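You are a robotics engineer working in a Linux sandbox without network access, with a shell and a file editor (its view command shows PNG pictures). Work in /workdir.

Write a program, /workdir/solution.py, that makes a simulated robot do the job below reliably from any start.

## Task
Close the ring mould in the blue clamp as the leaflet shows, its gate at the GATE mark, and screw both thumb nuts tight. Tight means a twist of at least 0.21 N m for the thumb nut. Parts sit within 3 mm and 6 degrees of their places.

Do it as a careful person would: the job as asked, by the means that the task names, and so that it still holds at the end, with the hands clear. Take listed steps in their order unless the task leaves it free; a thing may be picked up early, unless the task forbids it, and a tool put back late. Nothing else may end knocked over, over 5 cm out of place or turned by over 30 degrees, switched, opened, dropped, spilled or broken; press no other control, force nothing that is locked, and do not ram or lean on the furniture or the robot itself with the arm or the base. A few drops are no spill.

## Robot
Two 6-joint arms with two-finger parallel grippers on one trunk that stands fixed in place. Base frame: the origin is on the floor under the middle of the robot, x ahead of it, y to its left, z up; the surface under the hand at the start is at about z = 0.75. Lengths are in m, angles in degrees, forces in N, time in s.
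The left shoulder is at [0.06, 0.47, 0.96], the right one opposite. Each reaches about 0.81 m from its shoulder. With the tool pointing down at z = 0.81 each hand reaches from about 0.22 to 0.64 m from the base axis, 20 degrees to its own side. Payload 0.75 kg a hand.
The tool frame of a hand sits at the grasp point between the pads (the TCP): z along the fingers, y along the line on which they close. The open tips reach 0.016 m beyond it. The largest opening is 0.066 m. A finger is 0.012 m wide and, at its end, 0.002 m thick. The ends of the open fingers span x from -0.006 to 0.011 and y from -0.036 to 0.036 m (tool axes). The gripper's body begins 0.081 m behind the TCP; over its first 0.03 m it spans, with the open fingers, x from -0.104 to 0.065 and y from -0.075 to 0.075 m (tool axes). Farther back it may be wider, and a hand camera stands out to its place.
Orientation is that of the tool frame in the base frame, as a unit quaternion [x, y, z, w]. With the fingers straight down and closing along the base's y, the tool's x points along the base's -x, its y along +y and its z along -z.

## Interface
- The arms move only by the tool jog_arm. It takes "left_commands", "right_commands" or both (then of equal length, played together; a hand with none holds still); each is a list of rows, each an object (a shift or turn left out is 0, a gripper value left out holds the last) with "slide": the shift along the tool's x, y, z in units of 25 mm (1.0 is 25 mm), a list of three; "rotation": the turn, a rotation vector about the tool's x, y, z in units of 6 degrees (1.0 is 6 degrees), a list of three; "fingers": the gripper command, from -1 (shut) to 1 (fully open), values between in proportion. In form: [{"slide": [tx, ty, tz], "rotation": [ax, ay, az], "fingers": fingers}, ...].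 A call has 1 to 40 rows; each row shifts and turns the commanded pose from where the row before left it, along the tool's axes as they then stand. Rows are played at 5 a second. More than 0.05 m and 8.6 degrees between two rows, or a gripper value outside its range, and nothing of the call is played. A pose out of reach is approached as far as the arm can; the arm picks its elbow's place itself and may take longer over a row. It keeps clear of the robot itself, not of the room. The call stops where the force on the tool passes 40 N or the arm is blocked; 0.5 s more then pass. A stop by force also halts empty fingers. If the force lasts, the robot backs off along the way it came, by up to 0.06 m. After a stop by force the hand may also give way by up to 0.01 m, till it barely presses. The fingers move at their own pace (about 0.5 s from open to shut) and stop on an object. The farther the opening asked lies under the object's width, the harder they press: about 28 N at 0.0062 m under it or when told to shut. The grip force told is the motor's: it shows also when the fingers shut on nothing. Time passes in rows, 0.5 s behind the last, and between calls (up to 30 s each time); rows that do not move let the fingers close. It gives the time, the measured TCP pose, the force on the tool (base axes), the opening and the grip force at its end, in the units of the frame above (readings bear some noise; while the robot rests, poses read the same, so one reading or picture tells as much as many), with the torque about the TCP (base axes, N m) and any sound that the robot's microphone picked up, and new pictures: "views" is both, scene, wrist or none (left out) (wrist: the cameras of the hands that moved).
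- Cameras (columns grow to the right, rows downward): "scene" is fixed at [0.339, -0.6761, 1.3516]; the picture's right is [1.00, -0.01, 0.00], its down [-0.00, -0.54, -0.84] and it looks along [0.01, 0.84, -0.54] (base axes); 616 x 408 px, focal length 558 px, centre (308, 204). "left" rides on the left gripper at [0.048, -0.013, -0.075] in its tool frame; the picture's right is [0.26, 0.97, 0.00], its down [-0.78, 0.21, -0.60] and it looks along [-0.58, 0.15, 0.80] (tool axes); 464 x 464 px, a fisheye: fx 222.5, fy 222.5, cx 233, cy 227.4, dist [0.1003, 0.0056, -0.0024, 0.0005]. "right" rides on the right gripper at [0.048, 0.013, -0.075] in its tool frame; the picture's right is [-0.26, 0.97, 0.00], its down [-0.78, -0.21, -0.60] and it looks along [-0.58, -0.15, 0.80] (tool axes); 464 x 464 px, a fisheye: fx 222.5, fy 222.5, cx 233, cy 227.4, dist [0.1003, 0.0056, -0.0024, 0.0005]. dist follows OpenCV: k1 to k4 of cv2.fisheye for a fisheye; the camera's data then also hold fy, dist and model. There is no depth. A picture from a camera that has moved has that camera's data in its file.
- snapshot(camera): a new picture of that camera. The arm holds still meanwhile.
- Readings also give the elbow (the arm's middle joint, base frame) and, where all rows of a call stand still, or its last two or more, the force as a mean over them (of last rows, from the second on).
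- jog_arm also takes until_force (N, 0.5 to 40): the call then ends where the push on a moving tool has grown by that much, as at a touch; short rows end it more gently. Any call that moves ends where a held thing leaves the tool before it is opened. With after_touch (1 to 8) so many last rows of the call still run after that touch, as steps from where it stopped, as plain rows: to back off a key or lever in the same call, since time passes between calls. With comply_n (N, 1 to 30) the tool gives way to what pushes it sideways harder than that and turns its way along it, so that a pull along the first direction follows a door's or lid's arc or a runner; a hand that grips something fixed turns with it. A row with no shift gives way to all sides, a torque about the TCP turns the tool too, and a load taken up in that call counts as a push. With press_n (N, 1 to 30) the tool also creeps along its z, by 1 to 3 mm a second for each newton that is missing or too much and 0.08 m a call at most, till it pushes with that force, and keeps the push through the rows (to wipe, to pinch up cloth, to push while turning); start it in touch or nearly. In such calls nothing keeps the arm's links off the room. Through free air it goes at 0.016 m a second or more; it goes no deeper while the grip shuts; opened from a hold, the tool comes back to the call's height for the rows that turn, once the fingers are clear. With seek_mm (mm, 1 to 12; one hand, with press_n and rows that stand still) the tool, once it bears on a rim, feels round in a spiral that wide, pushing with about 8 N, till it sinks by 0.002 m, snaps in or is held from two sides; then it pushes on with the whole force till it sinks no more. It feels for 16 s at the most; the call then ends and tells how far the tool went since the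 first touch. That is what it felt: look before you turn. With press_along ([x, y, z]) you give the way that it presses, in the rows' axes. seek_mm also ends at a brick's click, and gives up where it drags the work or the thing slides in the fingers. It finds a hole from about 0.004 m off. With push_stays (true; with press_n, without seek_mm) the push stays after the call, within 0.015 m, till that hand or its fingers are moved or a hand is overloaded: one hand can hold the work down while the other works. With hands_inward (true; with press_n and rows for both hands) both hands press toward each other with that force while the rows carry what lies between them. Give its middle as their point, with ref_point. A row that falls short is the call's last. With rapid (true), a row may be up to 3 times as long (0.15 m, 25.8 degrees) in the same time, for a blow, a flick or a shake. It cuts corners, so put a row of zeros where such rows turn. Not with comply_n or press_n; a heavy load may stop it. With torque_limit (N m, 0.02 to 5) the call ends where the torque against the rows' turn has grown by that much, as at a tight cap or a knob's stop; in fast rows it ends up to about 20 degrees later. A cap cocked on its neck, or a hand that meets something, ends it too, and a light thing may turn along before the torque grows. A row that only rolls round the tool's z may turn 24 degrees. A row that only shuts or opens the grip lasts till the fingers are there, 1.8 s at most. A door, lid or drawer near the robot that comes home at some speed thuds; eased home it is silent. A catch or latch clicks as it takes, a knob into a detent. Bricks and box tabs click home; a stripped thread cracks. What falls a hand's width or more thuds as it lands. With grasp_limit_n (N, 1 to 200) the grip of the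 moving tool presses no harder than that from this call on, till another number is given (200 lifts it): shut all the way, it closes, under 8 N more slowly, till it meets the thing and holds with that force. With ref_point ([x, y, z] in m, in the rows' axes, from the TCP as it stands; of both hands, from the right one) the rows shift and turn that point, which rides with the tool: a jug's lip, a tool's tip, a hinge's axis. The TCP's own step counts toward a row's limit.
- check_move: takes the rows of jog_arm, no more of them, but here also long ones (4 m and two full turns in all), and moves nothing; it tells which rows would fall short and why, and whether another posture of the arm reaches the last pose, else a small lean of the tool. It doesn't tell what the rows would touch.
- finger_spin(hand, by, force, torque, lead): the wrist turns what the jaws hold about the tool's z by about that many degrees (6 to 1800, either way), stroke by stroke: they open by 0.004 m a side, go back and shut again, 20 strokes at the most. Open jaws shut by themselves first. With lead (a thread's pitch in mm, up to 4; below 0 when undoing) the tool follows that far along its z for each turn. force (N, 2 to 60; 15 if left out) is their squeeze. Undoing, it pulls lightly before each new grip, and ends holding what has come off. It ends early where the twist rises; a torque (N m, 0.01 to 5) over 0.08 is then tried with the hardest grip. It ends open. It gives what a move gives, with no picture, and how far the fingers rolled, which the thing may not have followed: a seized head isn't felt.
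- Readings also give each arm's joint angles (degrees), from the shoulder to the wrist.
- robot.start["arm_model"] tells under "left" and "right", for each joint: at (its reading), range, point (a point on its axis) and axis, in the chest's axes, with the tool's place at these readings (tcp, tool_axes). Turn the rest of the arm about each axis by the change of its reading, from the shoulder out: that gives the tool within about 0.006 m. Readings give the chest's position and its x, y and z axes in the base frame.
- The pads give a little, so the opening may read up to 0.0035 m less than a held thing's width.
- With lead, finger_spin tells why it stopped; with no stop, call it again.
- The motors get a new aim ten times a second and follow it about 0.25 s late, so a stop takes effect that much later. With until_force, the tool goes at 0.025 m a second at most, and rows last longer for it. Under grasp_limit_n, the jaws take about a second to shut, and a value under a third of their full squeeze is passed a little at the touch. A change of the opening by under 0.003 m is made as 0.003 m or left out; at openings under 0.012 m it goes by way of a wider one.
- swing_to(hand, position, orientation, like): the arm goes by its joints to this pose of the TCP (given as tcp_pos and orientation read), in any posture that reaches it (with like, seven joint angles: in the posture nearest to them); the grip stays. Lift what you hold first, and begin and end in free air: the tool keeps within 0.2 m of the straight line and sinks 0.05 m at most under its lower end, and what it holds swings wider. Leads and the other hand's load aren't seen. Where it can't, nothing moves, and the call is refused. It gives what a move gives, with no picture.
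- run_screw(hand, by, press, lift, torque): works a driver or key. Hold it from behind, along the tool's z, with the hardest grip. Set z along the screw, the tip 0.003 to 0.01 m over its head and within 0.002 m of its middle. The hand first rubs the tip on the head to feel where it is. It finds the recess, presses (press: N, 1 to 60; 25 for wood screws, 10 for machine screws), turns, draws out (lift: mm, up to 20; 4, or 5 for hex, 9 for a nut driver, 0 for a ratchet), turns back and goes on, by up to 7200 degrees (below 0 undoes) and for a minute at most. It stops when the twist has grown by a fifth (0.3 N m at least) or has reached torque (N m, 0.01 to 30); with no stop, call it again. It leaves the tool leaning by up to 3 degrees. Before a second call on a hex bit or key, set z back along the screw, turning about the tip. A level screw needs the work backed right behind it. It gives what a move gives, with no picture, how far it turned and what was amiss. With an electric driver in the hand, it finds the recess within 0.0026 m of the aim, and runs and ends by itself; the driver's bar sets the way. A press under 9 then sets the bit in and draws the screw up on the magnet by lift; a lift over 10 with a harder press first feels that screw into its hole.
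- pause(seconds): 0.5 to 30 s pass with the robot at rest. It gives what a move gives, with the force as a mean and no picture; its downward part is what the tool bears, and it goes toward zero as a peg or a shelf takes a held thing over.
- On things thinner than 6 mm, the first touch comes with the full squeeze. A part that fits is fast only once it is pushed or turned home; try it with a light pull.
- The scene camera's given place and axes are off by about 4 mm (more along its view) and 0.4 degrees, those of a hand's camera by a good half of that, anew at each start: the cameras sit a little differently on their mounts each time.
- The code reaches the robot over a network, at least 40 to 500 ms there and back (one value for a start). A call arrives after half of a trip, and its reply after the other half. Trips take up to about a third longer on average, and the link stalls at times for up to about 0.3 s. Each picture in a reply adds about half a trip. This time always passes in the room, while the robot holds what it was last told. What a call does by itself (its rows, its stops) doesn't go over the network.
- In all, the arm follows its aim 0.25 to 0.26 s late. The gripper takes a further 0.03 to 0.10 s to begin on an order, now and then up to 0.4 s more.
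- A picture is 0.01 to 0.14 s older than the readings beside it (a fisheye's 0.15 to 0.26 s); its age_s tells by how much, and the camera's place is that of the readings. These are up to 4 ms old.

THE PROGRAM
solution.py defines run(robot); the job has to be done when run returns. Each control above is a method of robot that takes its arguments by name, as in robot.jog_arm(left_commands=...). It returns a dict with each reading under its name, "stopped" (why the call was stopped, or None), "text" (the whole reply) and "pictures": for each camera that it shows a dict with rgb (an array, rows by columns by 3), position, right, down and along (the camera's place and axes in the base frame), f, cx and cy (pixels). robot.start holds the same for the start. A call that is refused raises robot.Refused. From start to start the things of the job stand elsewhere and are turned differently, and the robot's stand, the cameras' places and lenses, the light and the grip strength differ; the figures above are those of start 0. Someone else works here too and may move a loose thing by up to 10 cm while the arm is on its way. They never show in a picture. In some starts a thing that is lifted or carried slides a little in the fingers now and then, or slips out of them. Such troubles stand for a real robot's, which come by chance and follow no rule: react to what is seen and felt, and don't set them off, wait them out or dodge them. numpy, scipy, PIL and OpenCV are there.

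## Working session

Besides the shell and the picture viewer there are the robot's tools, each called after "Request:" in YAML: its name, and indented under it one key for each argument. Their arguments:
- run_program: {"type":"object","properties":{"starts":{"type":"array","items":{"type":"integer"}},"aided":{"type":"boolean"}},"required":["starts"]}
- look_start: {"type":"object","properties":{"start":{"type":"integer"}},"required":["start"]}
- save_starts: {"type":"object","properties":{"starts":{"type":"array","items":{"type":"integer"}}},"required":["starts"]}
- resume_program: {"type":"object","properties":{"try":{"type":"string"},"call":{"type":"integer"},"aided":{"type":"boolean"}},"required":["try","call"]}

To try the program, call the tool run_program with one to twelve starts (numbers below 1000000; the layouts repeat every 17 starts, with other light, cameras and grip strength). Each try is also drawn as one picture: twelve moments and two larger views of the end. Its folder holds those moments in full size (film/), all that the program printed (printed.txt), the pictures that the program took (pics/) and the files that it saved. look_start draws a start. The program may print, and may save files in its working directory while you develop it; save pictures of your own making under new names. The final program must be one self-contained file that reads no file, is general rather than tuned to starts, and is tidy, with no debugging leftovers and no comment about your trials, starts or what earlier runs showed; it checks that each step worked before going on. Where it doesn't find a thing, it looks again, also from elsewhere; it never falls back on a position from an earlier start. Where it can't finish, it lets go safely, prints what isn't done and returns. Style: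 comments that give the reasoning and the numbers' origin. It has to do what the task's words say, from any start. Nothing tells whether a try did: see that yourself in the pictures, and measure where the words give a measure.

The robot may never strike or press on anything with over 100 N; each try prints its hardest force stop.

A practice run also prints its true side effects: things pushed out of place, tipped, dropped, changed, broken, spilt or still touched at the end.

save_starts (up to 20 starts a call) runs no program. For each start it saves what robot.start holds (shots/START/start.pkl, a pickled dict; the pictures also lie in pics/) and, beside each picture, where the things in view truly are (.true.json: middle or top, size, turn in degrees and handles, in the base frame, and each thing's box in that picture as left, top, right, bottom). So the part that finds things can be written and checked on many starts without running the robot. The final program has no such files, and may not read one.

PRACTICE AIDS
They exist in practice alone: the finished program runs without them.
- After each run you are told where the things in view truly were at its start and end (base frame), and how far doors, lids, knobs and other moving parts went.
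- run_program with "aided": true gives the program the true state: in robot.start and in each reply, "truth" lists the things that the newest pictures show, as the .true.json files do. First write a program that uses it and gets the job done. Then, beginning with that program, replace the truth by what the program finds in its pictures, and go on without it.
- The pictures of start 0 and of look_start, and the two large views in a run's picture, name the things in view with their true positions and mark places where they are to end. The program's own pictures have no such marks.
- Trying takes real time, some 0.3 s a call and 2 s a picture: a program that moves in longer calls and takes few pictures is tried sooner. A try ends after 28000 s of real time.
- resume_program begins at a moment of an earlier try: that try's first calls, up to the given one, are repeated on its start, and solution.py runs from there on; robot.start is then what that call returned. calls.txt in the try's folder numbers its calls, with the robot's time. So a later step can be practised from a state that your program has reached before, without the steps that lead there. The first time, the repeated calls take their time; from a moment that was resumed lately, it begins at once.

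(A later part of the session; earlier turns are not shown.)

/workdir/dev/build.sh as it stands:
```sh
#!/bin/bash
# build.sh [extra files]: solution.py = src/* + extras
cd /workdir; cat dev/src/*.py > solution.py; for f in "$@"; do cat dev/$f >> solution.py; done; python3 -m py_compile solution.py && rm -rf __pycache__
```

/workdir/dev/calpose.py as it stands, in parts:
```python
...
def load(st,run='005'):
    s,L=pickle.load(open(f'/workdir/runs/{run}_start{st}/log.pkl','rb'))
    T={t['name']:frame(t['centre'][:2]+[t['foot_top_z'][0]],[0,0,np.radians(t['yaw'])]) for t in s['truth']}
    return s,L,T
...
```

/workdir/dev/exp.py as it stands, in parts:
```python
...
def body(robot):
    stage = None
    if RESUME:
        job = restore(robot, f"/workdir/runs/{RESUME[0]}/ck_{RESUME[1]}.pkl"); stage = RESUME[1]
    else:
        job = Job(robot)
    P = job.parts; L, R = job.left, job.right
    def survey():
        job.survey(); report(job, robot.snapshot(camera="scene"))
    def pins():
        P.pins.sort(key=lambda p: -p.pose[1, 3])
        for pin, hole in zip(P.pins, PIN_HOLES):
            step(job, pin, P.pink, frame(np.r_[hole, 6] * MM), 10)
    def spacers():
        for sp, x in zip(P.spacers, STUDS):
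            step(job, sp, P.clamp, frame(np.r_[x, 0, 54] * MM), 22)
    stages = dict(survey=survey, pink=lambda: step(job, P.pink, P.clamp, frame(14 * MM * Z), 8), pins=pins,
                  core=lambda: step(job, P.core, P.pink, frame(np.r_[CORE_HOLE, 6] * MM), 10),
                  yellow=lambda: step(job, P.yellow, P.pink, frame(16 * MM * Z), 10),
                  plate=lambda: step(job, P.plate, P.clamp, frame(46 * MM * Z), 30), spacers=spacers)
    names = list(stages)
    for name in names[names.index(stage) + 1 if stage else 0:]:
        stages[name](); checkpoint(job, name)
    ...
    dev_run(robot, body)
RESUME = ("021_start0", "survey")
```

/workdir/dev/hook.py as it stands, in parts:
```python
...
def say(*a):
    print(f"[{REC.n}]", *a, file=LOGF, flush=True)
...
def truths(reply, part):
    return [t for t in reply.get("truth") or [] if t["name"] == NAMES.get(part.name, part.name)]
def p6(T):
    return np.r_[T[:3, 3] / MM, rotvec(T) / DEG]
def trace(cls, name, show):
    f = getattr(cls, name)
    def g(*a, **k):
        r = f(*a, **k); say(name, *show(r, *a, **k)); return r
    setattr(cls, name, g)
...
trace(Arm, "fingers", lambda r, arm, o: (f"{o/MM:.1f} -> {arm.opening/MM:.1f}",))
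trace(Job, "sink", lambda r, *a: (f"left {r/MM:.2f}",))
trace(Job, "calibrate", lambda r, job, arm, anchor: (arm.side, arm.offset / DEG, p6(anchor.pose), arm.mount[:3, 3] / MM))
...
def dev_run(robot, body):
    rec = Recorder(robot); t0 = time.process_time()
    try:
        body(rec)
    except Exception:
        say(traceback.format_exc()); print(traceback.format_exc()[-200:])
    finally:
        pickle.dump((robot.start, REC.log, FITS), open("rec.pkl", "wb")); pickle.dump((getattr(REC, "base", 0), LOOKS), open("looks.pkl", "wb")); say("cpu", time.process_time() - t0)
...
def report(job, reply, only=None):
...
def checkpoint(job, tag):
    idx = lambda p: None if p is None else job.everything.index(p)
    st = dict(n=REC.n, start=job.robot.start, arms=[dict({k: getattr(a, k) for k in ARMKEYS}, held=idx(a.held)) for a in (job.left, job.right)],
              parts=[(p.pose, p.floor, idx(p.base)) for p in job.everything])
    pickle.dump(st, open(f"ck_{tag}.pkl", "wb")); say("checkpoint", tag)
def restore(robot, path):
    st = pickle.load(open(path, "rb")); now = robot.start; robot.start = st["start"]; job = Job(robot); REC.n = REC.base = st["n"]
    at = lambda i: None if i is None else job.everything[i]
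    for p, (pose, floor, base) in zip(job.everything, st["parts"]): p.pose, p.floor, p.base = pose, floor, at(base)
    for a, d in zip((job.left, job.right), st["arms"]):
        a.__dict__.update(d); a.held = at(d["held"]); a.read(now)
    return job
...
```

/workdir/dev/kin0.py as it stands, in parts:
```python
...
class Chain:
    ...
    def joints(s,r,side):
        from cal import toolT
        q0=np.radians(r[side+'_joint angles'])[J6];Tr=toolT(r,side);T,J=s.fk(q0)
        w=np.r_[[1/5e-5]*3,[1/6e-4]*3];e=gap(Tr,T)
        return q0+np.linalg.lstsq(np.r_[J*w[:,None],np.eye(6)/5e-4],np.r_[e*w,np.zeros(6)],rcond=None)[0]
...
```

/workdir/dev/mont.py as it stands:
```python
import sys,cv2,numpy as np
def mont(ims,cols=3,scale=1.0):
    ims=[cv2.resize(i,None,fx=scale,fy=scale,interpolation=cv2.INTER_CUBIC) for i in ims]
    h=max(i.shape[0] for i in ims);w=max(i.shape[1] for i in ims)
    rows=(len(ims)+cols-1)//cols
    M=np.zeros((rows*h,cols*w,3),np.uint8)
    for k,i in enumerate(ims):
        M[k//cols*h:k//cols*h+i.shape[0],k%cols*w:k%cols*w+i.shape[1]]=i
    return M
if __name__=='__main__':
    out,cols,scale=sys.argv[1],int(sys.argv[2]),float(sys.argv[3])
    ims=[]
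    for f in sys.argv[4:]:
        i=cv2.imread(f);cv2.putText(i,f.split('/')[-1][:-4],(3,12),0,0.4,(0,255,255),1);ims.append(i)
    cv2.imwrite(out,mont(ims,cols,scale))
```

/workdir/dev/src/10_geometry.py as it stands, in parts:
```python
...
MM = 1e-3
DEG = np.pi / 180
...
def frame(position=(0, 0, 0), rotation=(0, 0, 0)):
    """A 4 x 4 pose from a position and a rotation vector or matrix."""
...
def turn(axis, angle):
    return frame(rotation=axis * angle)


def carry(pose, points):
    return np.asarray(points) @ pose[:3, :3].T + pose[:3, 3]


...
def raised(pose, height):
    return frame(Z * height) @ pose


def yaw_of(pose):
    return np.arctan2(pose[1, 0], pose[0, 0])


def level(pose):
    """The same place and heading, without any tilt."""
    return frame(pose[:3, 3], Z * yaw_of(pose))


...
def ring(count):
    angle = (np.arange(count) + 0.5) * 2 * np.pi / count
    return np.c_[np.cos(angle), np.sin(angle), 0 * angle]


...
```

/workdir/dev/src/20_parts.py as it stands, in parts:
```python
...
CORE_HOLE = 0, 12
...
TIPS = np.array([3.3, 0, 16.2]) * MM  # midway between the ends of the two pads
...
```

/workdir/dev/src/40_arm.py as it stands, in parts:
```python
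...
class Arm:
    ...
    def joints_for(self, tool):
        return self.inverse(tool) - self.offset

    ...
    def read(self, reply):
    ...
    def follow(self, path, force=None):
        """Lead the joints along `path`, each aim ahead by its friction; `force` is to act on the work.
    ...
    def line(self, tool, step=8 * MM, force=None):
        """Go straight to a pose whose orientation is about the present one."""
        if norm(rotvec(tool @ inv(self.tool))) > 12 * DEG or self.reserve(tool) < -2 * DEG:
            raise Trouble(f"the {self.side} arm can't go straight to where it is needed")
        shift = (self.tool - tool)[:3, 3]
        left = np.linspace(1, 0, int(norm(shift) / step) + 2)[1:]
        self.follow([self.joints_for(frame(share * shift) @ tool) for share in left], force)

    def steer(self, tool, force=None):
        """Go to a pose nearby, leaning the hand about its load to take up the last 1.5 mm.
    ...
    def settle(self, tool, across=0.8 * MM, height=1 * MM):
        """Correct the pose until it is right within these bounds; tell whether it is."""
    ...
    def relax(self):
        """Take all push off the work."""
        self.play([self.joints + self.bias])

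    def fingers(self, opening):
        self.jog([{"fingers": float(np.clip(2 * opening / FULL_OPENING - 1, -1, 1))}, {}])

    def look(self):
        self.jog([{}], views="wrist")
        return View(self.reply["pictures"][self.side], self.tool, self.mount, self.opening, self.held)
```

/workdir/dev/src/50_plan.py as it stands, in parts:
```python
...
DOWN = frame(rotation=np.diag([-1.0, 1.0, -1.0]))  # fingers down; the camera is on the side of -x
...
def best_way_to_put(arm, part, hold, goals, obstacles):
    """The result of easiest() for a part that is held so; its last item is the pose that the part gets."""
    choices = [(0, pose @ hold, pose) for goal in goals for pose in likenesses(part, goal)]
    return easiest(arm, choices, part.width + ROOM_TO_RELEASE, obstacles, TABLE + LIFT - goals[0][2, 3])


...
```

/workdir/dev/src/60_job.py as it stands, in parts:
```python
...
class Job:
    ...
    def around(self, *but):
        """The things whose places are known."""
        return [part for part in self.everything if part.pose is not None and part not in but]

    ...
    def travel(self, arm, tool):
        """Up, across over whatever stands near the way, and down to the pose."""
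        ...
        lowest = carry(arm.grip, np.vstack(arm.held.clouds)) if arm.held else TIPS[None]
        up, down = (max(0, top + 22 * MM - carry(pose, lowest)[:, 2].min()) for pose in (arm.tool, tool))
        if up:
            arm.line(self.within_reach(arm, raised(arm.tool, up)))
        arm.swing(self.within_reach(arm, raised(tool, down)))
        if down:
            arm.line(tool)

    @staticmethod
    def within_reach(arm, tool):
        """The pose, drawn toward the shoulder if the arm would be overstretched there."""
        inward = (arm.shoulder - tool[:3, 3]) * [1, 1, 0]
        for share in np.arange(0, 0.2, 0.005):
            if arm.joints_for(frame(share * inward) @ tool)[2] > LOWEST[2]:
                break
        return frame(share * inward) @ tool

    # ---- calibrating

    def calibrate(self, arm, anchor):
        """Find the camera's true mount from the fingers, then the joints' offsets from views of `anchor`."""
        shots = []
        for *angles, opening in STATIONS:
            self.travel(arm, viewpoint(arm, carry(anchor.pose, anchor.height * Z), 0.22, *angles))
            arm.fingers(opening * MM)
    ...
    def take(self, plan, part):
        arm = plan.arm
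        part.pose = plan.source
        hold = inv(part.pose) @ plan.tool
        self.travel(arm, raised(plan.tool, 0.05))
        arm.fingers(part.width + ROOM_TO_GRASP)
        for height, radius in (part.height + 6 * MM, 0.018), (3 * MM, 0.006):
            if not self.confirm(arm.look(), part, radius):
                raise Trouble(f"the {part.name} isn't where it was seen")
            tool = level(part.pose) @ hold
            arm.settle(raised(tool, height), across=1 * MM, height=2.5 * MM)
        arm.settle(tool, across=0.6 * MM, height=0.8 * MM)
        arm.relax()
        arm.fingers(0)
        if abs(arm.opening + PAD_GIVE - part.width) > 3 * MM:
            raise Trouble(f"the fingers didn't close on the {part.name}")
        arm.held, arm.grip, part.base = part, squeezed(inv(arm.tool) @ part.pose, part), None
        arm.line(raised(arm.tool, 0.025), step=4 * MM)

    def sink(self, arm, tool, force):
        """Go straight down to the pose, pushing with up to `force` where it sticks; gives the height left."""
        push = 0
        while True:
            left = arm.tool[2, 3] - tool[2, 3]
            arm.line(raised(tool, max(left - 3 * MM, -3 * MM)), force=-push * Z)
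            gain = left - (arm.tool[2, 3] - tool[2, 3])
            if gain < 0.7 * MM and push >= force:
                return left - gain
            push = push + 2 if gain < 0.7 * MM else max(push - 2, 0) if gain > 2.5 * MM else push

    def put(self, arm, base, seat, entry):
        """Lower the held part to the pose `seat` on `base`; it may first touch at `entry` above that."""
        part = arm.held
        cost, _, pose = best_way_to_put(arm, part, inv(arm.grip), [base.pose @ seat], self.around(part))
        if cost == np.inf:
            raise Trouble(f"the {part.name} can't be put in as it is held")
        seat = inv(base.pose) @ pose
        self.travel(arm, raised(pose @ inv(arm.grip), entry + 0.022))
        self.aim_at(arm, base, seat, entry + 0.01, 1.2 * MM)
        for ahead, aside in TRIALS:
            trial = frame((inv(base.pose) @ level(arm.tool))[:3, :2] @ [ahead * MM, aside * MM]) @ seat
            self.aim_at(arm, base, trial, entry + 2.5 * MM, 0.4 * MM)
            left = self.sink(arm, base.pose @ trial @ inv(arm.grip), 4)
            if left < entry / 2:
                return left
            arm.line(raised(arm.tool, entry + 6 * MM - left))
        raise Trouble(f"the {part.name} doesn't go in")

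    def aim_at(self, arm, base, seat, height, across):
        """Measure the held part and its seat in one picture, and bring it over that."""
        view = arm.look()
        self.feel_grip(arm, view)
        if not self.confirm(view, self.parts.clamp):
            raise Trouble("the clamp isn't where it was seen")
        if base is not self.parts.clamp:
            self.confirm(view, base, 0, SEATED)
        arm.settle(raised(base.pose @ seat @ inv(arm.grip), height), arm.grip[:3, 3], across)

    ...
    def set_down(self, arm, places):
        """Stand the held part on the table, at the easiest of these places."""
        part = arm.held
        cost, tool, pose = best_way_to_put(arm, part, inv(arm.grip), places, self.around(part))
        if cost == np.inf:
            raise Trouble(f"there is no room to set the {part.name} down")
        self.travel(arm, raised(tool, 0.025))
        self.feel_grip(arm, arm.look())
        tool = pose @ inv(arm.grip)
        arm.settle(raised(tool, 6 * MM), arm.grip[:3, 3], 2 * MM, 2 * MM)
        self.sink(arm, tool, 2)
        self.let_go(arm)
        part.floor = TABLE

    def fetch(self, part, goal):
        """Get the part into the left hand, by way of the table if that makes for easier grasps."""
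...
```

Request:
run_program:
  starts: [0]
  aided: true

```text
start 0: the program ran to its end; ended at 313 s after 216 calls; force stops 0; side effects: none; picture: runs/025_start0/film.png
truly, at the start (base frame, m): mould clamp middle [0.437, 0.118, 0.788], turned -166.0 degrees; pink mould half middle [0.29, 0.145, 0.758], turned 114.0 degrees; brass core middle [0.318, -0.118, 0.772], turned -104.0 degrees; yellow mould half middle [0.457, 0.238, 0.758], turned 83.0 degrees; pressure plate middle [0.493, -0.088, 0.766], turned -87.0 degrees; locating pin middle [0.334, -0.039, 0.766], turned -104.0 degrees; spacer middle [0.372, -0.059, 0.767], turned -104.0 degrees; locating pin middle [0.324, -0.078, 0.766], turned -104.0 degrees; spacer middle [0.358, -0.117, 0.767], turned -104.0 degrees; thumb nut middle [0.416, -0.07, 0.77], turned -104.0 degrees; thumb nut middle [0.402, -0.128, 0.77], turned -104.0 degrees; fittings board middle [0.368, -0.089, 0.756], turned -104.0 degrees; plate rest middle [0.493, -0.088, 0.756], turned -87.0 degrees; mould leaflet middle [0.747, 0.174, 0.883], turned -75.0 degrees; ring case middle [0.44, 0.485, 0.769], turned -89.0 degrees; ring case middle [0.355, 0.485, 0.769], turned -94.0 degrees
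truly, at the end (base frame, m): mould clamp middle [0.437, 0.118, 0.788], turned -166.0 degrees; pink mould half middle [0.29, 0.145, 0.758], turned 114.0 degrees; brass core middle [0.318, -0.118, 0.772], turned -104.0 degrees; yellow mould half middle [0.457, 0.238, 0.758], turned 83.0 degrees; pressure plate middle [0.493, -0.088, 0.766], turned -87.0 degrees; locating pin middle [0.334, -0.039, 0.766], turned -104.0 degrees; spacer middle [0.372, -0.059, 0.767], turned -104.0 degrees; locating pin middle [0.324, -0.078, 0.766], turned -104.0 degrees; spacer middle [0.358, -0.117, 0.767], turned -104.0 degrees; thumb nut middle [0.416, -0.07, 0.77], turned -104.0 degrees; thumb nut middle [0.402, -0.128, 0.77], turned -104.0 degrees; fittings board middle [0.368, -0.089, 0.756], turned -104.0 degrees; plate rest middle [0.493, -0.088, 0.756], turned -87.0 degrees; mould leaflet middle [0.747, 0.174, 0.883], turned -75.0 degrees; ring case middle [0.44, 0.485, 0.769], turned -89.0 degrees; ring case middle [0.355, 0.485, 0.769], turned -94.0 degrees
[2, 7, 8, 8, 3, 3, 8, 5, 5, 4, 6, 2, 2, 4, 5, 4, 2, 2, 2, 3, 2, 2, 3, 3]
0 [0.95 0.89 1.07 1.14] [2.08 2.01 1.96 1.67] [ 0.07  0.17 -0.29 -0.19] [1.24 0.88 1.27 1.51]
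1 [0.82 0.92 0.86 0.87] [1.43 1.9  2.03 1.84] [ 0.03 -0.06 -0.49 -0.35] [0.93 1.13 1.09 0.8 ]
```

```bash
cd /workdir
python3 - <<'E'
def sub(f,a,b):
    s=open(f).read(); assert s.count(a)==1,(f,a); open(f,'w').write(s.replace(a,b))
J='dev/src/60_job.py'
sub(J,'arm.settle(raised(tool, height), across=1 * MM, height=2.5 * MM)','arm.settle(raised(tool, height), 1.5 * MM, 2.5 * MM)')
sub(J,'arm.settle(tool, across=0.6 * MM, height=0.8 * MM)','arm.settle(tool, 0.9 * MM, 0.9 * MM)')
sub(J,'arm.line(raised(tool, max(left - 3 * MM, -3 * MM)), force=-push * Z)','arm.steer(raised(tool, max(left - 3 * MM, -3 * MM)), -push * Z)')
sub(J,'arm.settle(raised(base.pose @ seat @ inv(arm.grip), height), arm.grip[:3, 3], across)','arm.settle(raised(base.pose @ seat @ inv(arm.grip), height), across)')
sub(J,'arm.settle(raised(tool, 6 * MM), arm.grip[:3, 3], 2 * MM, 2 * MM)','arm.settle(raised(tool, 6 * MM), 2 * MM, 2 * MM)')
sub(J,'entry + 0.01, 1.2 * MM)','entry + 0.01, 1.5 * MM)')
sub(J,'entry + 2.5 * MM, 0.4 * MM)','entry + 3 * MM, 0.9 * MM)')
sub(J,'''            if left < entry / 2:
                return left
''','''            for reach in (3, 4, 5, 6):
                if 3.5 * MM < left < entry - 5 * MM:
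                    self.shake(arm, reach * MM)
                    left = self.sink(arm, base.pose @ trial @ inv(arm.grip), 4)
            if left < 3.5 * MM:
                return left
''')
sub(J,'''    def put(self''','''    @staticmethod
    def shake(arm, reach):
        """Rock a part that hangs on the step at the foot of a stud's thread, under a light push."""
        low, centre = raised(arm.tool, -3 * MM), frame(arm.held.pose[:3, 3])
        ways = ring(8)[[0, 4, 2, 6, 1, 5, 3, 7]] * reach  # to and fro through the middle, where it drops
        poses = [frame(way) @ centre @ turn(Z, twist * DEG) @ inv(centre) @ low for way in ways for twist in (-1, 1)]
        arm.follow([arm.joints_for(pose) for pose in poses + [low]], 0 * Z)

    def put(self''')
s=open('dev/exp.py').read()
s=s.replace('np.r_[hole, 6] * MM), 10','np.r_[hole, 7] * MM), 9').replace('np.r_[CORE_HOLE, 6] * MM), 10','np.r_[CORE_HOLE, 7] * MM), 9').replace('frame(16 * MM * Z), 10','frame(16 * MM * Z), 11')
s=s.replace('''    stages = dict(''','''    def nut():
        nut = P.nuts[0]; seat = frame([-55 * MM, 0, 64 * MM])
        job.fetch(nut, P.clamp.pose @ seat)
        cost, _, pose = best_way_to_put(L, nut, inv(L.grip), [P.clamp.pose @ seat], job.around(nut)); seat = inv(P.clamp.pose) @ pose
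        job.travel(L, raised(pose @ inv(L.grip), .034)); job.aim_at(L, P.clamp, seat, .022, 1.5 * MM); job.aim_at(L, P.clamp, seat, .015, .9 * MM)
        checkpoint(job, "over")
        job.sink(L, P.clamp.pose @ seat @ inv(L.grip), 4); say("grip", p6(L.grip), "rel", p6(inv(P.clamp.pose) @ nut.pose)); L.look(); report(job, L.reply, nut)
    stages = dict(''').replace('spacers=spacers)','spacers=spacers, nut=nut)').replace('("021_start0", "survey")','("022_start0", "yellow")')
open('dev/exp.py','w').write(s)
E
dev/build.sh hook.py exp.py; sed -n 304,308p runs/022_start0/calls.txt
```

```text
304 574.1 s jog_arm
305 576.6 s jog_arm
306 577.6 s jog_arm
307 579.7 s jog_arm
308 588.2 s jog_arm
```

Request:
resume_program:
  try: "022_start0"
  call: 306
  aided: true

```text
start 0: the program ran to its end; ended at 1030 s after 252 calls; force stops 0; side effects: mould nut1 is still touched; picture: runs/026_start0/film.png
truly, at the start (base frame, m): mould clamp middle [0.437, 0.118, 0.788], turned -166.0 degrees; pink mould half middle [0.29, 0.145, 0.758], turned 114.0 degrees; brass core middle [0.318, -0.118, 0.772], turned -104.0 degrees; yellow mould half middle [0.457, 0.238, 0.758], turned 83.0 degrees; pressure plate middle [0.493, -0.088, 0.766], turned -87.0 degrees; locating pin middle [0.334, -0.039, 0.766], turned -104.0 degrees; spacer middle [0.372, -0.059, 0.767], turned -104.0 degrees; locating pin middle [0.324, -0.078, 0.766], turned -104.0 degrees; spacer middle [0.358, -0.117, 0.767], turned -104.0 degrees; thumb nut middle [0.416, -0.07, 0.77], turned -104.0 degrees; thumb nut middle [0.402, -0.128, 0.77], turned -104.0 degrees; fittings board middle [0.368, -0.089, 0.756], turned -104.0 degrees; plate rest middle [0.493, -0.088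, 0.756], turned -87.0 degrees; mould leaflet middle [0.747, 0.174, 0.883], turned -75.0 degrees; ring case middle [0.44, 0.485, 0.769], turned -89.0 degrees; ring case middle [0.355, 0.485, 0.769], turned -94.0 degrees
truly, at the end (base frame, m): mould clamp middle [0.437, 0.118, 0.788], turned -166.0 degrees; pink mould half middle [0.437, 0.118, 0.772], turned -166.0 degrees; yellow mould half middle [0.438, 0.118, 0.788], turned -165.0 degrees; pressure plate middle [0.437, 0.118, 0.8], turned 14.0 degrees; spacer middle [0.384, 0.105, 0.809], turned 64.0 degrees; spacer middle [0.49, 0.132, 0.809], turned -49.0 degrees; thumb nut middle [0.415, -0.068, 0.77], turned -104.0 degrees; thumb nut middle [0.49, 0.132, 0.83], turned -64.0 degrees; plate rest middle [0.493, -0.088, 0.756], turned -87.0 degrees; mould leaflet middle [0.747, 0.174, 0.883], turned -75.0 degrees; fittings board middle [0.367, -0.088, 0.756], turned -103.0 degrees; counterweight middle [0.525, -0.531, 0.767], turned -90.0 degrees; ring case middle [0.525, 0.485, 0.769], turned -86.0 degrees; ring case middle [0.44, 0.485, 0.769], turned -89.0 degrees; ring case middle [0.355, 0.485, 0.769], turned -94.0 degrees; weight board middle [0.555, -0.565, 0.765], turned -90.0 degrees
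```

```bash
cd /workdir; cat > dev/lg.sh <<'E'
#!/bin/bash
# lg.sh [run prefix]: short log
d=$(ls -d /workdir/runs/${1}* | tail -1); grep -v "  fit\|\] line\|\] spot\|settle True\|\] solve\|fingers [1-9]" $d/dev.log | cut -c1-${2:-150}
E
chmod +x dev/lg.sh; dev/lg.sh
```

```text
[306] ===== pressure plate
[309] take pressure plate right cost 1.3 lean 10 [ 38.92  64.36  48.05   9.69  60.69 -60.06]
[324] fingers 0.0 -> 47.3
[334] sink left 0.47
[337] take pressure plate left cost 3.0 lean 10 [-61.36  58.21  63.68   7.79  69.54  15.76]
[350] fingers 0.0 -> 47.3
[351] grip [  3.1    0.    19.39  -0.   169.17   0.  ] [-61.61  56.4   63.01   8.08  72.89  14.46]
[373] sink left 0.53
[373] rel [  -0.48    0.03   46.56    0.4     0.69 -179.85]
[374] vs truth pressure plate [ 1.7  -5.53  1.12 -0.49  0.27 -0.04] [0.437, 0.118, 0.799] 0
[378] vs truth pressure plate [ 2.01 -4.73  1.07  0.06 -0.62 -0.22] [0.437, 0.117, 0.8] 0
[378] vs truth clamp [ 1.24 -5.62 -0.56  0.04  0.09 -0.06] [0.437, 0.118, 0.788] 0
[378] checkpoint plate
[378] ===== spacer
[381] take spacer right cost 1.7 lean 0 [49.85 47.55 80.63  0.55 50.65 46.29]
[391] fingers 0.0 -> 18.2
[404] sink left -2.03
[407] take spacer left cost 3.2 lean 11 [-69.2   54.02  72.7   17.3   59.69  62.43]
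[423] fingers 0.0 -> 18.9
[424] grip [  2.82   0.    21.43  -0.01 169.74  -0.  ] [-69.28  50.84  72.2   16.15  62.89  63.44]
[447] sink left -5.46
[447] rel [-54.67  -0.11  48.53   0.11  -0.07  30.09]
[448] vs truth spacer [ 1.7  -5.86  0.17 -0.05 -0.09  0.  ] [0.49, 0.132, 0.805] 5
[452] vs truth spacer [ 2.04 -6.94 -3.19 -0.    0.02  0.  ] [0.49, 0.132, 0.809] 0
[452] vs truth clamp [ 1.76 -5.05  0.57  0.05 -0.01 -0.24] [0.437, 0.118, 0.788] 0
[452] ===== spacer
[452] take spacer left cost 2.8 lean 10 [ -60.09   72.63   32.25    2.31   67.25 -160.78]
[466] fingers 0.0 -> 18.2
[467] grip [ -0.45   0.    23.67  -0.53 169.71  -0.05] [ -59.99   70.58   30.88    1.78   70.36 -161.05]
[486] sink left -4.83
[486] rel [54.66 -0.35 49.19 -0.15  0.3  75.06]
[487] vs truth spacer [ 2.29 -5.17 -0.86  0.31 -0.09  0.  ] [0.383, 0.105, 0.806] 2
[491] vs truth spacer [ 1.65 -6.98 -4.78  0.02 -0.03  0.  ] [0.384, 0.105, 0.809] 0
[491] vs truth clamp [ 1.46 -4.83  0.24 -0.11  0.16 -0.21] [0.437, 0.118, 0.788] 0
[491] checkpoint spacers
[494] take thumb nut right cost 0.2 lean 0 [45.31 50.44 73.85  0.49 54.54 -3.22]
[506] fingers 0.0 -> 28.1
[517] sink left 1.83
[520] take thumb nut left cost 0.0 lean 0 [-66.58  56.86  64.22   5.38  60.38  -3.52]
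[533] fingers 0.0 -> 29.0
[541] checkpoint over
[557] sink left -9.15
[557] grip [   1.63   -0.04   23.08   -0.19 -179.18    2.94] rel [-52.86  -1.7   54.88  -1.11   0.79 135.03]
[558] vs truth thumb nut [ -0.72  -4.41 -16.34  -0.13   0.93   0.  ] [0.49, 0.132, 0.83] 0
[558] checkpoint nut
[558] cpu 26.031039663
```

```bash
cd /workdir; awk '/^\[541\]/,/^\[558\]/' runs/026_start0/dev.log | cut -c1-90 ; python3 - <<'E'
import sys;sys.path.insert(0,'dev')
from rp import *
s,log,f=pickle.load(open('runs/026_start0/rec.pkl','rb'))
for i in range(540-307,559-307):
    n,k,r=log[i];print(i+307,np.array(r['left_tcp_pos'])*1e3,r['left_ft_force'],r['left_opening'],r['left_finger_force'],r.get('sound'))
print(log[-2][2]['text'])
fs=sorted(glob.glob('runs/026_start0/pics/*left.png'))[-4:]
cv2.imwrite('pics/m.png',mont([cv2.imread(f)[100:340,110:380] for f in fs],4,1.3))
E
```

```text
[541] line l err [-0.8   0.24 -0.23  0.04  0.15 -0.05] F None bias [-0.01 -0.97  0.81  0.0
[541] settle True [-0.86  0.26 -0.23]
[541] checkpoint over
[542] line l err [ 0.37  0.28 -0.39  0.17 -0.08 -0.2 ] F [0. 0. 0.] bias [-0.01 -0.97  0.8
[543] line l err [ 0.76  0.33 -0.48 -0.09 -0.29 -0.09] F [0. 0. 0.] bias [-0.01 -0.97  0.8
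[544] line l err [ 0.65  0.28 -2.84  0.14 -0.18 -0.11] F [0. 0. 0.] bias [-0.01 -0.97  0.8
[545] line l err [ 0.64  0.2  -3.1   0.08 -0.19 -0.11] F [-0. -0. -2.] bias [-0.01 -0.97  
[546] line l err [ 0.52  0.18 -0.8   0.08 -0.07 -0.04] F [-0. -0. -4.] bias [-0.01 -0.97  
[547] line l err [ 0.04  0.44 -0.83  0.22  0.05 -0.09] F [-0. -0. -4.] bias [-0.01 -0.97  
[548] line l err [ 0.1   0.54 -1.6   0.16  0.11 -0.01] F [-0. -0. -4.] bias [-0.01 -0.97  
[549] line l err [-0.29  0.56 -1.74  0.24 -0.15 -0.01] F [-0. -0. -4.] bias [-0.01 -0.97  
[550] line l err [-0.32  0.88 -1.51  0.16  0.06 -0.03] F [-0. -0. -4.] bias [-0.01 -0.97  
[551] line l err [ 0.46  0.77  2.11  0.03 -0.19  0.19] F [-0. -0. -4.] bias [-0.01 -0.97  
[552] line l err [ 1.68  0.17  6.76 -0.21 -0.73  0.19] F [-0. -0. -2.] bias [-0.01 -0.97  
[553] line l err [ 1.78  0.12  6.84 -0.04 -0.39  0.13] F [0. 0. 0.] bias [-0.01 -0.97  0.8
[554] line l err [-0.22  0.67 -0.24  0.16 -0.07  0.1 ] F [-0. -0. -2.] bias [-0.01 -0.97  
[555] line l err [ 2.24 -0.57  6.95 -0.39 -0.47 -0.21] F [-0. -0. -4.] bias [-0.01 -0.97  
[556] line l err [ 2.15 -0.49  7.02 -0.22 -0.66 -0.07] F [-0. -0. -2.] bias [-0.01 -0.97  
[557] line l err [ 2.19 -0.97  6.15 -0.36 -0.71 -0.04] F [-0. -0. -4.] bias [-0.01 -0.97  
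[557] sink left -9.15
[557] grip [   1.63   -0.04   23.08   -0.19 -179.18    2.94] rel [-52.86  -1.7   54.88  -1
[558] vs truth thumb nut [ -0.72  -4.41 -16.34  -0.13   0.93   0.  ] [0.49, 0.132, 0.83] 0
540 [492.5 132.2 856.5] [-1.3, 0.3, 0.7] 0.029 28.1 None
541 [493.4 131.5 849.7] [-0.5, 1.0, -0.2] 0.029 27.9 None
542 [492.2 131.5 847. ] [-1.5, 1.9, -0.1] 0.029 28.0 None
543 [491.8 131.5 844.5] [-1.7, 1.4, 3.9] 0.029 27.9 None
544 [491.9 131.5 844.3] [0.5, -0.4, 9.4] 0.029 28.2 None
545 [491.9 131.6 844.4] [-1.4, 0.9, 13.6] 0.029 27.8 None
546 [492.  131.6 842.2] [0.0, -0.2, 15.7] 0.029 28.1 None
547 [492.4 131.3 840. ] [0.9, -0.4, 16.3] 0.029 28.0 None
548 [492.3 131.2 838.6] [0.5, -0.5, 15.9] 0.0288 27.6 None
549 [492.6 131.2 837.3] [0.2, -0.6, 15.3] 0.0286 27.7 None
550 [492.7 130.9 835.8] [0.0, 0.2, 16.0] 0.0286 28.1 None
551 [491.9 131.  830.7] [-0.7, 2.7, 9.4] 0.0281 26.1 None
552 [490.7 131.6 824.6] [0.4, -0.5, -2.2] 0.0256 26.9 None
553 [490.6 131.6 824.5] [9.2, -7.3, -5.8] 0.0256 27.3 None
554 [492.6 131.  831.6] [2.6, -1.8, -1.1] 0.0256 27.2 None
555 [490.2 132.3 824.5] [0.8, -0.2, 1.4] 0.0254 26.3 None
556 [490.2 132.2 824.4] [-1.8, 0.3, -6.6] 0.0254 26.9 None
557 [490.2 132.7 825.3] [-1.8, 1.4, -1.5] 0.0254 26.9 None
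558 [490.2 132.7 825.3] [-2.2, 1.5, -0.2] 0.0254 26.8 None
t: 1028.3
left_tcp_pos: [0.4902, 0.1327, 0.8253]
left_orientation: [0.309, 0.95, 0.033, -0.002]
left_ft_force: [-1.8, 1.4, -1.5]
left_torque: [0.0, -0.05, 0.02]
left_opening: 0.0254
left_finger_force: 26.9
left_joint angles: [39.3, 48.9, 0.0, 58.0, -3.5, 74.8, 4.3]
left_elbow: [0.2652, 0.3019, 1.1119]
right_tcp_pos: [0.2997, -0.3433, 0.955]
right_orientation: [-0.029, 0.999, 0.021, 0.013]
right_ft_force: [0.2, 0.2, 0.1]
right_torque: [-0.02, 0.0, 0.02]
right_opening: 0.036
right_finger_force: 0.1
right_joint angles: [26.8, -14.3, 0.0, 126.0, 1.6, 65.9, 22.8]
right_elbow: [0.046, -0.4771, 1.265]
left joints allow a turn about the tool's z of: [180.0, -170.0]
chest position: [0.0001, 0.0001, 0.96]
chest axes: [[1.0, 0.0, 0.0], [0.0, 1.0, 0.0], [0.0, 0.0, 1.0]]
```

View /workdir/pics/m.png

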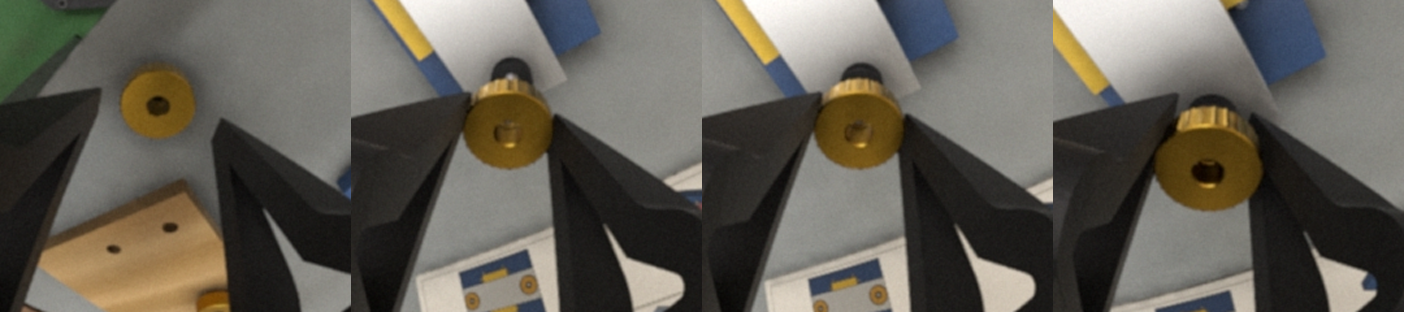

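```bash
cd /workdir; python3 - <<'E'
J='dev/src/60_job.py';s=open(J).read()
a=s.index("    def sink(");b=s.index("    @staticmethod\n    def shake")
s=s[:a]+'''    @staticmethod
    def sink(arm, tool):
        """Go straight down, to 3 mm under the pose or until the way is blocked; gives the height left.

        The push stays at 2 N: all fits are loose, and at twice that a part can slide up the pads.
        """
        stalls = 0
        while stalls < 2:
            left = arm.tool[2, 3] - tool[2, 3]
            if left < -2 * MM:
                break
            arm.steer(raised(tool, max(left - 3 * MM, -3 * MM)), -2 * stalls * Z)
            stalls = stalls + 1 if arm.tool[2, 3] - tool[2, 3] > left - 0.8 * MM else 0
        return arm.tool[2, 3] - tool[2, 3]

'''+s[b:]
s=s.replace('inv(arm.grip), 4)','inv(arm.grip))').replace('self.sink(arm, tool, 2)','self.sink(arm, tool)')
open(J,'w').write(s)
s=open('dev/hook.py').read()
s=s.replace('trace(Job, "sink", lambda r, *a: (f"left {r/MM:.2f}",))','trace(Job, "sink", lambda r, *a: (f"left {r/MM:.2f}",)); Job.sink = staticmethod(Job.sink)')
open('dev/hook.py','w').write(s)
E
cat > dev/exp_nut.py <<'E'
def body(robot):
    job = restore(robot, "/workdir/runs/026_start0/ck_over.pkl"); P = job.parts; L = job.left; nut = L.held
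    seat = level(nut.pose); seat[2, 3] = P.clamp.pose[2, 3] + .064
    job.sink(L, seat @ inv(L.grip)); L.relax()
    def state(tag):
        L.look(); ts = truths(L.reply, nut); t = max(ts, key=lambda t: t["centre"][2]) if ts else {}
        say(tag, "axis", carry(inv(P.clamp.pose) @ L.tool, TIPS * Z) / MM, "tilt", L.tool[:2, 2] / DEG, "roll", round(L.joints[5] / DEG), t.get("centre"), t.get("yaw"), t.get("tilt"), [x["yaw"] for x in truths(L.reply, P.clamp)])
    state("down"); checkpoint(job, "down"); L.held = None
    for by in (180, 360, 720, 1800, 720):
        r = robot.finger_spin(hand="left", by=by, force=15, torque=0.3, lead=1.25); L.read(r)
        say({k: v for k, v in r.items() if not k.startswith(("right", "chest", "text", "left_el", "left_or", "left_joint "))}); say([l for l in r["text"].split("\n") if not l.startswith(("left_", "right_", "chest", "t:"))])
        state(by)
def run(robot):
    dev_run(robot, body)
E
dev/build.sh hook.py exp_nut.py
```

```text
(no output)
```

Request:
resume_program:
  try: "026_start0"
  call: 541
  aided: true

```text
start 0: the program ran to its end; ended at 1262 s after 17 calls; force stops 0; side effects: none; picture: runs/027_start0/film.png
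truly, at the start (base frame, m): mould clamp middle [0.437, 0.118, 0.788], turned -166.0 degrees; pink mould half middle [0.29, 0.145, 0.758], turned 114.0 degrees; brass core middle [0.318, -0.118, 0.772], turned -104.0 degrees; yellow mould half middle [0.457, 0.238, 0.758], turned 83.0 degrees; pressure plate middle [0.493, -0.088, 0.766], turned -87.0 degrees; locating pin middle [0.334, -0.039, 0.766], turned -104.0 degrees; spacer middle [0.372, -0.059, 0.767], turned -104.0 degrees; locating pin middle [0.324, -0.078, 0.766], turned -104.0 degrees; spacer middle [0.358, -0.117, 0.767], turned -104.0 degrees; thumb nut middle [0.416, -0.07, 0.77], turned -104.0 degrees; thumb nut middle [0.402, -0.128, 0.77], turned -104.0 degrees; fittings board middle [0.368, -0.089, 0.756], turned -104.0 degrees; plate rest middle [0.493, -0.088, 0.756], turned -87.0 degrees; mould leaflet middle [0.747, 0.174, 0.883], turned -75.0 degrees; ring case middle [0.44, 0.485, 0.769], turned -89.0 degrees; ring case middle [0.355, 0.485, 0.769], turned -94.0 degrees
truly, at the end (base frame, m): mould clamp middle [0.438, 0.118, 0.788], turned -167.0 degrees; pink mould half middle [0.439, 0.118, 0.772], turned -166.0 degrees; yellow mould half middle [0.439, 0.117, 0.788], turned -166.0 degrees; pressure plate middle [0.438, 0.118, 0.8], turned 13.0 degrees; spacer middle [0.385, 0.106, 0.809], turned 66.0 degrees; spacer middle [0.491, 0.131, 0.809], turned -46.0 degrees; thumb nut middle [0.415, -0.068, 0.77], turned -104.0 degrees; thumb nut middle [0.492, 0.131, 0.825], turned 28.0 degrees; plate rest middle [0.493, -0.088, 0.756], turned -87.0 degrees; mould leaflet middle [0.747, 0.174, 0.883], turned -75.0 degrees; fittings board middle [0.367, -0.088, 0.756], turned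 -103.0 degrees; counterweight middle [0.525, -0.531, 0.767], turned -90.0 degrees; ring case middle [0.525, 0.485, 0.769], turned -86.0 degrees; ring case middle [0.355, 0.485, 0.769], turned -94.0 degrees; weight board middle [0.555, -0.565, 0.765], turned -90.0 degrees; pad middle [0.44, 0.525, 0.753], turned -90.0 degrees
```

```bash
cd /workdir; dev/lg.sh 0 600
```

```text
[546] sink left 9.46
[548] down axis [-56.06   1.25  80.32] tilt [-0.3 -1.8] roll -4 [0.49, 0.132, 0.829] -63.0 0 [-166.0]
[548] checkpoint down
[549] {'stopped': None, 't': 1033.9, 'left_tcp_pos': [0.4926, 0.1326, 0.8426], 'left_ft_force': [-4.9, 4.4, -0.3], 'left_mean force': [-4.97, 4.26, -0.69], 'left_torque': [-0.03, -0.05, 0.02], 'left_opening': 0.0443, 'left_finger_force': 0.0, 'fingers rolled': 180.0, 'strokes': 3, 'truth': [{'name': 'mould clamp', 'centre': [0.437, 0.118, 0.788], 'size': [0.14, 0.11, 0.076], 'yaw': -166.0, 'tilt': 0, 'foot_top_z': [0.75, 0.826]}, {'name': 'pink mould half', 'centre': [0.437, 0.118, 0.772], 'size': [0.048, 0.073, 0.016], 'yaw': -166.0, 'tilt': 0, 'foot_top_z': [0.764, 0.78]}, {'name': 'yellow m
[549] ['fingers rolled: 180.0', 'strokes: 3']
[550] 180 axis [-56.49   0.31  79.23] tilt [-0.55 -2.01] roll 103 [0.49, 0.132, 0.829] 127.0 0 [-166.0]
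[551] {'stopped': None, 't': 1077.2, 'left_tcp_pos': [0.4919, 0.1323, 0.8443], 'left_ft_force': [2.1, -1.4, -0.8], 'left_mean force': [1.31, -1.39, -0.13], 'left_torque': [-0.04, 0.06, 0.05], 'left_opening': 0.0661, 'left_finger_force': 0.1, 'fingers rolled': 360.0, 'strokes': 4, 'truth': [{'name': 'mould clamp', 'centre': [0.437, 0.118, 0.788], 'size': [0.14, 0.11, 0.076], 'yaw': -166.0, 'tilt': 0, 'foot_top_z': [0.75, 0.826]}, {'name': 'pink mould half', 'centre': [0.437, 0.118, 0.772], 'size': [0.048, 0.073, 0.016], 'yaw': -166.0, 'tilt': 0, 'foot_top_z': [0.764, 0.78]}, {'name': 'yellow mo
[551] ['fingers rolled: 360.0', 'strokes: 4']
[552] 360 axis [-55.71   0.3   80.77] tilt [-0.58 -1.83] roll 90 [0.49, 0.132, 0.827] 123.0 0 [-166.0]
[553] {'stopped': None, 't': 1146.4, 'left_tcp_pos': [0.4922, 0.131, 0.8188], 'left_ft_force': [2.7, -2.7, 0.5], 'left_mean force': [2.95, -2.84, 0.08], 'left_torque': [0.05, 0.04, 0.07], 'left_opening': 0.0657, 'left_finger_force': 0.1, 'fingers rolled': 539.0, 'strokes': 4, 'truth': [{'name': 'mould clamp', 'centre': [0.437, 0.119, 0.788], 'size': [0.14, 0.11, 0.076], 'yaw': -165.0, 'tilt': 0, 'foot_top_z': [0.75, 0.826]}, {'name': 'pink mould half', 'centre': [0.438, 0.119, 0.772], 'size': [0.048, 0.073, 0.016], 'yaw': -165.0, 'tilt': 0, 'foot_top_z': [0.764, 0.78]}, {'name': 'yellow mould 
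[553] ['fingers rolled: 539.0', 'strokes: 4']
[554] 720 axis [-56.19   1.3   55.26] tilt [ 0.04 -1.83] roll 148 [0.49, 0.133, 0.826] -54.0 0 [-165.0]
[555] STOP finger_spin the grip shut on nothing False
[555] {'stopped': 'the grip shut on nothing', 't': 1189.4, 'left_tcp_pos': [0.4915, 0.129, 0.8176], 'left_ft_force': [3.7, -3.3, 2.5], 'left_mean force': [2.97, -2.9, 3.78], 'left_torque': [0.05, 0.15, 0.03], 'left_opening': 0.0238, 'left_finger_force': 13.3, 'fingers rolled': 0.0, 'strokes': 0, 'truth': [{'name': 'mould clamp', 'centre': [0.438, 0.118, 0.788], 'size': [0.14, 0.11, 0.076], 'yaw': -166.0, 'tilt': 0, 'foot_top_z': [0.75, 0.826]}, {'name': 'pink mould half', 'centre': [0.438, 0.118, 0.772], 'size': [0.048, 0.073, 0.016], 'yaw': -166.0, 'tilt': 0, 'foot_top_z': [0.764, 0.78]}, {'n
[555] ['fingers rolled: 0.0', 'strokes: 0', 'stopped: the grip shut on nothing']
[556] 1800 axis [-54.82   3.15  54.04] tilt [-0.31 -1.29] roll 67 [0.491, 0.132, 0.826] -36.0 0 [-166.0]
[557] {'stopped': None, 't': 1260.8, 'left_tcp_pos': [0.4951, 0.1305, 0.8148], 'left_ft_force': [0.4, -1.9, -0.4], 'left_mean force': [-0.52, -0.22, 0.95], 'left_torque': [-0.03, 0.1, 0.05], 'left_opening': 0.0661, 'left_finger_force': 0.1, 'fingers rolled': 293.0, 'strokes': 3, 'truth': [{'name': 'mould clamp', 'centre': [0.438, 0.118, 0.788], 'size': [0.14, 0.11, 0.076], 'yaw': -167.0, 'tilt': 0, 'foot_top_z': [0.75, 0.826]}, {'name': 'pink mould half', 'centre': [0.439, 0.118, 0.772], 'size': [0.048, 0.073, 0.016], 'yaw': -166.0, 'tilt': 0, 'foot_top_z': [0.764, 0.78]}, {'name': 'yellow mou
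[557] ['fingers rolled: 293.0', 'strokes: 3']
[558] 720 axis [-58.58   1.96  50.6 ] tilt [-0.29 -0.1 ] roll 156 [0.492, 0.131, 0.825] 28.0 0 [-167.0]
[558] cpu 0.5187385400000001
```

```bash
cd /workdir; cat > dev/exp_nut.py <<'E'
def body(robot):
    job = restore(robot, "/workdir/runs/027_start0/ck_down.pkl"); P = job.parts; L = job.left; nut = L.held
    say(robot.start["arm_model"]["left"]["range"])
    def tq(): return np.array(L.reply["left_torque"]) @ L.tool[:3, 2]
    def state(tag):
        L.look(); ts = truths(L.reply, nut); t = max(ts, key=lambda t: t["centre"][2]) if ts else {}
        say(tag, "axis", carry(inv(P.clamp.pose) @ L.tool, TIPS * Z) / MM, "roll", round(L.joints[5] / DEG, 1), "lag", round((L.aim - L.joints)[5] / DEG, 1), f"tq {tq():.3f}", L.opening, t.get("centre"), t.get("yaw"), t.get("tilt"), [x["yaw"] for x in truths(L.reply, P.clamp)])
    def roll(to, step, **o):
        n = int(abs(to - L.aim[5] / DEG) / step) + 1; d = (to - L.aim[5] / DEG) / n
        r = robot.jog_arm(left_commands=[{"rotation": [0, 0, d / 6]}] * n, **o); L.read(r); L.aim[5] = to * DEG
        if r["stopped"]: L.aim = L.joints.copy(); say([l for l in r["text"].split("\n") if not l.startswith(("left_", "right_", "chest", "t:"))])
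        return r["stopped"]
    L.held = None; turned = -L.joints[5]; roll(155, 23, torque_limit=0.1); turned += L.joints[5]; state("first")
    for k in range(9):
        L.fingers(38 * MM); roll(-155, 23)
        z = 72 - 1.25 * turned / (2 * np.pi) + 9
        T = frame(carry(P.clamp.pose, [-55 * MM, 0, z * MM]), Z * yaw_of(L.tool @ DOWN)) @ DOWN @ frame(-TIPS * Z)
        L.settle(T, 1 * MM, 1 * MM); L.relax(); L.fingers(0); q = L.joints[5]
        s = roll(155, 23, torque_limit=0.1); turned += L.joints[5] - q; state(f"turned {turned/DEG:.0f}")
        if s: break
    checkpoint(job, "snug")
    for k in range(14):
        roll(L.aim[5] / DEG + 3, 2); state("tight")
def run(robot):
    dev_run(robot, body)
E
dev/build.sh hook.py exp_nut.py
```

```text
(no output)
```

Request:
resume_program:
  try: "027_start0"
  call: 548
  aided: true

```text
start 0: the program ran to its end; ended at 1187 s after 96 calls; force stops 0; side effects: mould nut1 is still touched; picture: runs/028_start0/film.png
truly, at the start (base frame, m): mould clamp middle [0.437, 0.118, 0.788], turned -166.0 degrees; pink mould half middle [0.29, 0.145, 0.758], turned 114.0 degrees; brass core middle [0.318, -0.118, 0.772], turned -104.0 degrees; yellow mould half middle [0.457, 0.238, 0.758], turned 83.0 degrees; pressure plate middle [0.493, -0.088, 0.766], turned -87.0 degrees; locating pin middle [0.334, -0.039, 0.766], turned -104.0 degrees; spacer middle [0.372, -0.059, 0.767], turned -104.0 degrees; locating pin middle [0.324, -0.078, 0.766], turned -104.0 degrees; spacer middle [0.358, -0.117, 0.767], turned -104.0 degrees; thumb nut middle [0.416, -0.07, 0.77], turned -104.0 degrees; thumb nut middle [0.402, -0.128, 0.77], turned -104.0 degrees; fittings board middle [0.368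, -0.089, 0.756], turned -104.0 degrees; plate rest middle [0.493, -0.088, 0.756], turned -87.0 degrees; mould leaflet middle [0.747, 0.174, 0.883], turned -75.0 degrees; ring case middle [0.44, 0.485, 0.769], turned -89.0 degrees; ring case middle [0.355, 0.485, 0.769], turned -94.0 degrees
truly, at the end (base frame, m): mould clamp middle [0.436, 0.119, 0.788], turned -165.0 degrees; pink mould half middle [0.436, 0.119, 0.772], turned -165.0 degrees; yellow mould half middle [0.437, 0.118, 0.788], turned -164.0 degrees; pressure plate middle [0.436, 0.119, 0.803], turned 15.0 degrees; spacer middle [0.383, 0.105, 0.819], turned 66.0 degrees; spacer middle [0.489, 0.134, 0.805], turned -50.0 degrees; thumb nut middle [0.415, -0.068, 0.77], turned -104.0 degrees; thumb nut middle [0.489, 0.134, 0.819], turned 171.0 degrees; plate rest middle [0.493, -0.088, 0.756], turned -87.0 degrees; mould leaflet middle [0.747, 0.174, 0.883], turned -75.0 degrees; fittings board middle [0.367, -0.088, 0.756], turned -103.0 degrees; counterweight middle [0.525, -0.531, 0.767], turned -90.0 degrees; ring case middle [0.525, 0.485, 0.769], turned -86.0 degrees; ring case middle [0.44, 0.485, 0.769], turned -89.0 degrees; ring case middle [0.355, 0.485, 0.769], turned -94.0 degrees; weight board middle [0.555, -0.565, 0.765], turned -90.0 degrees
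```

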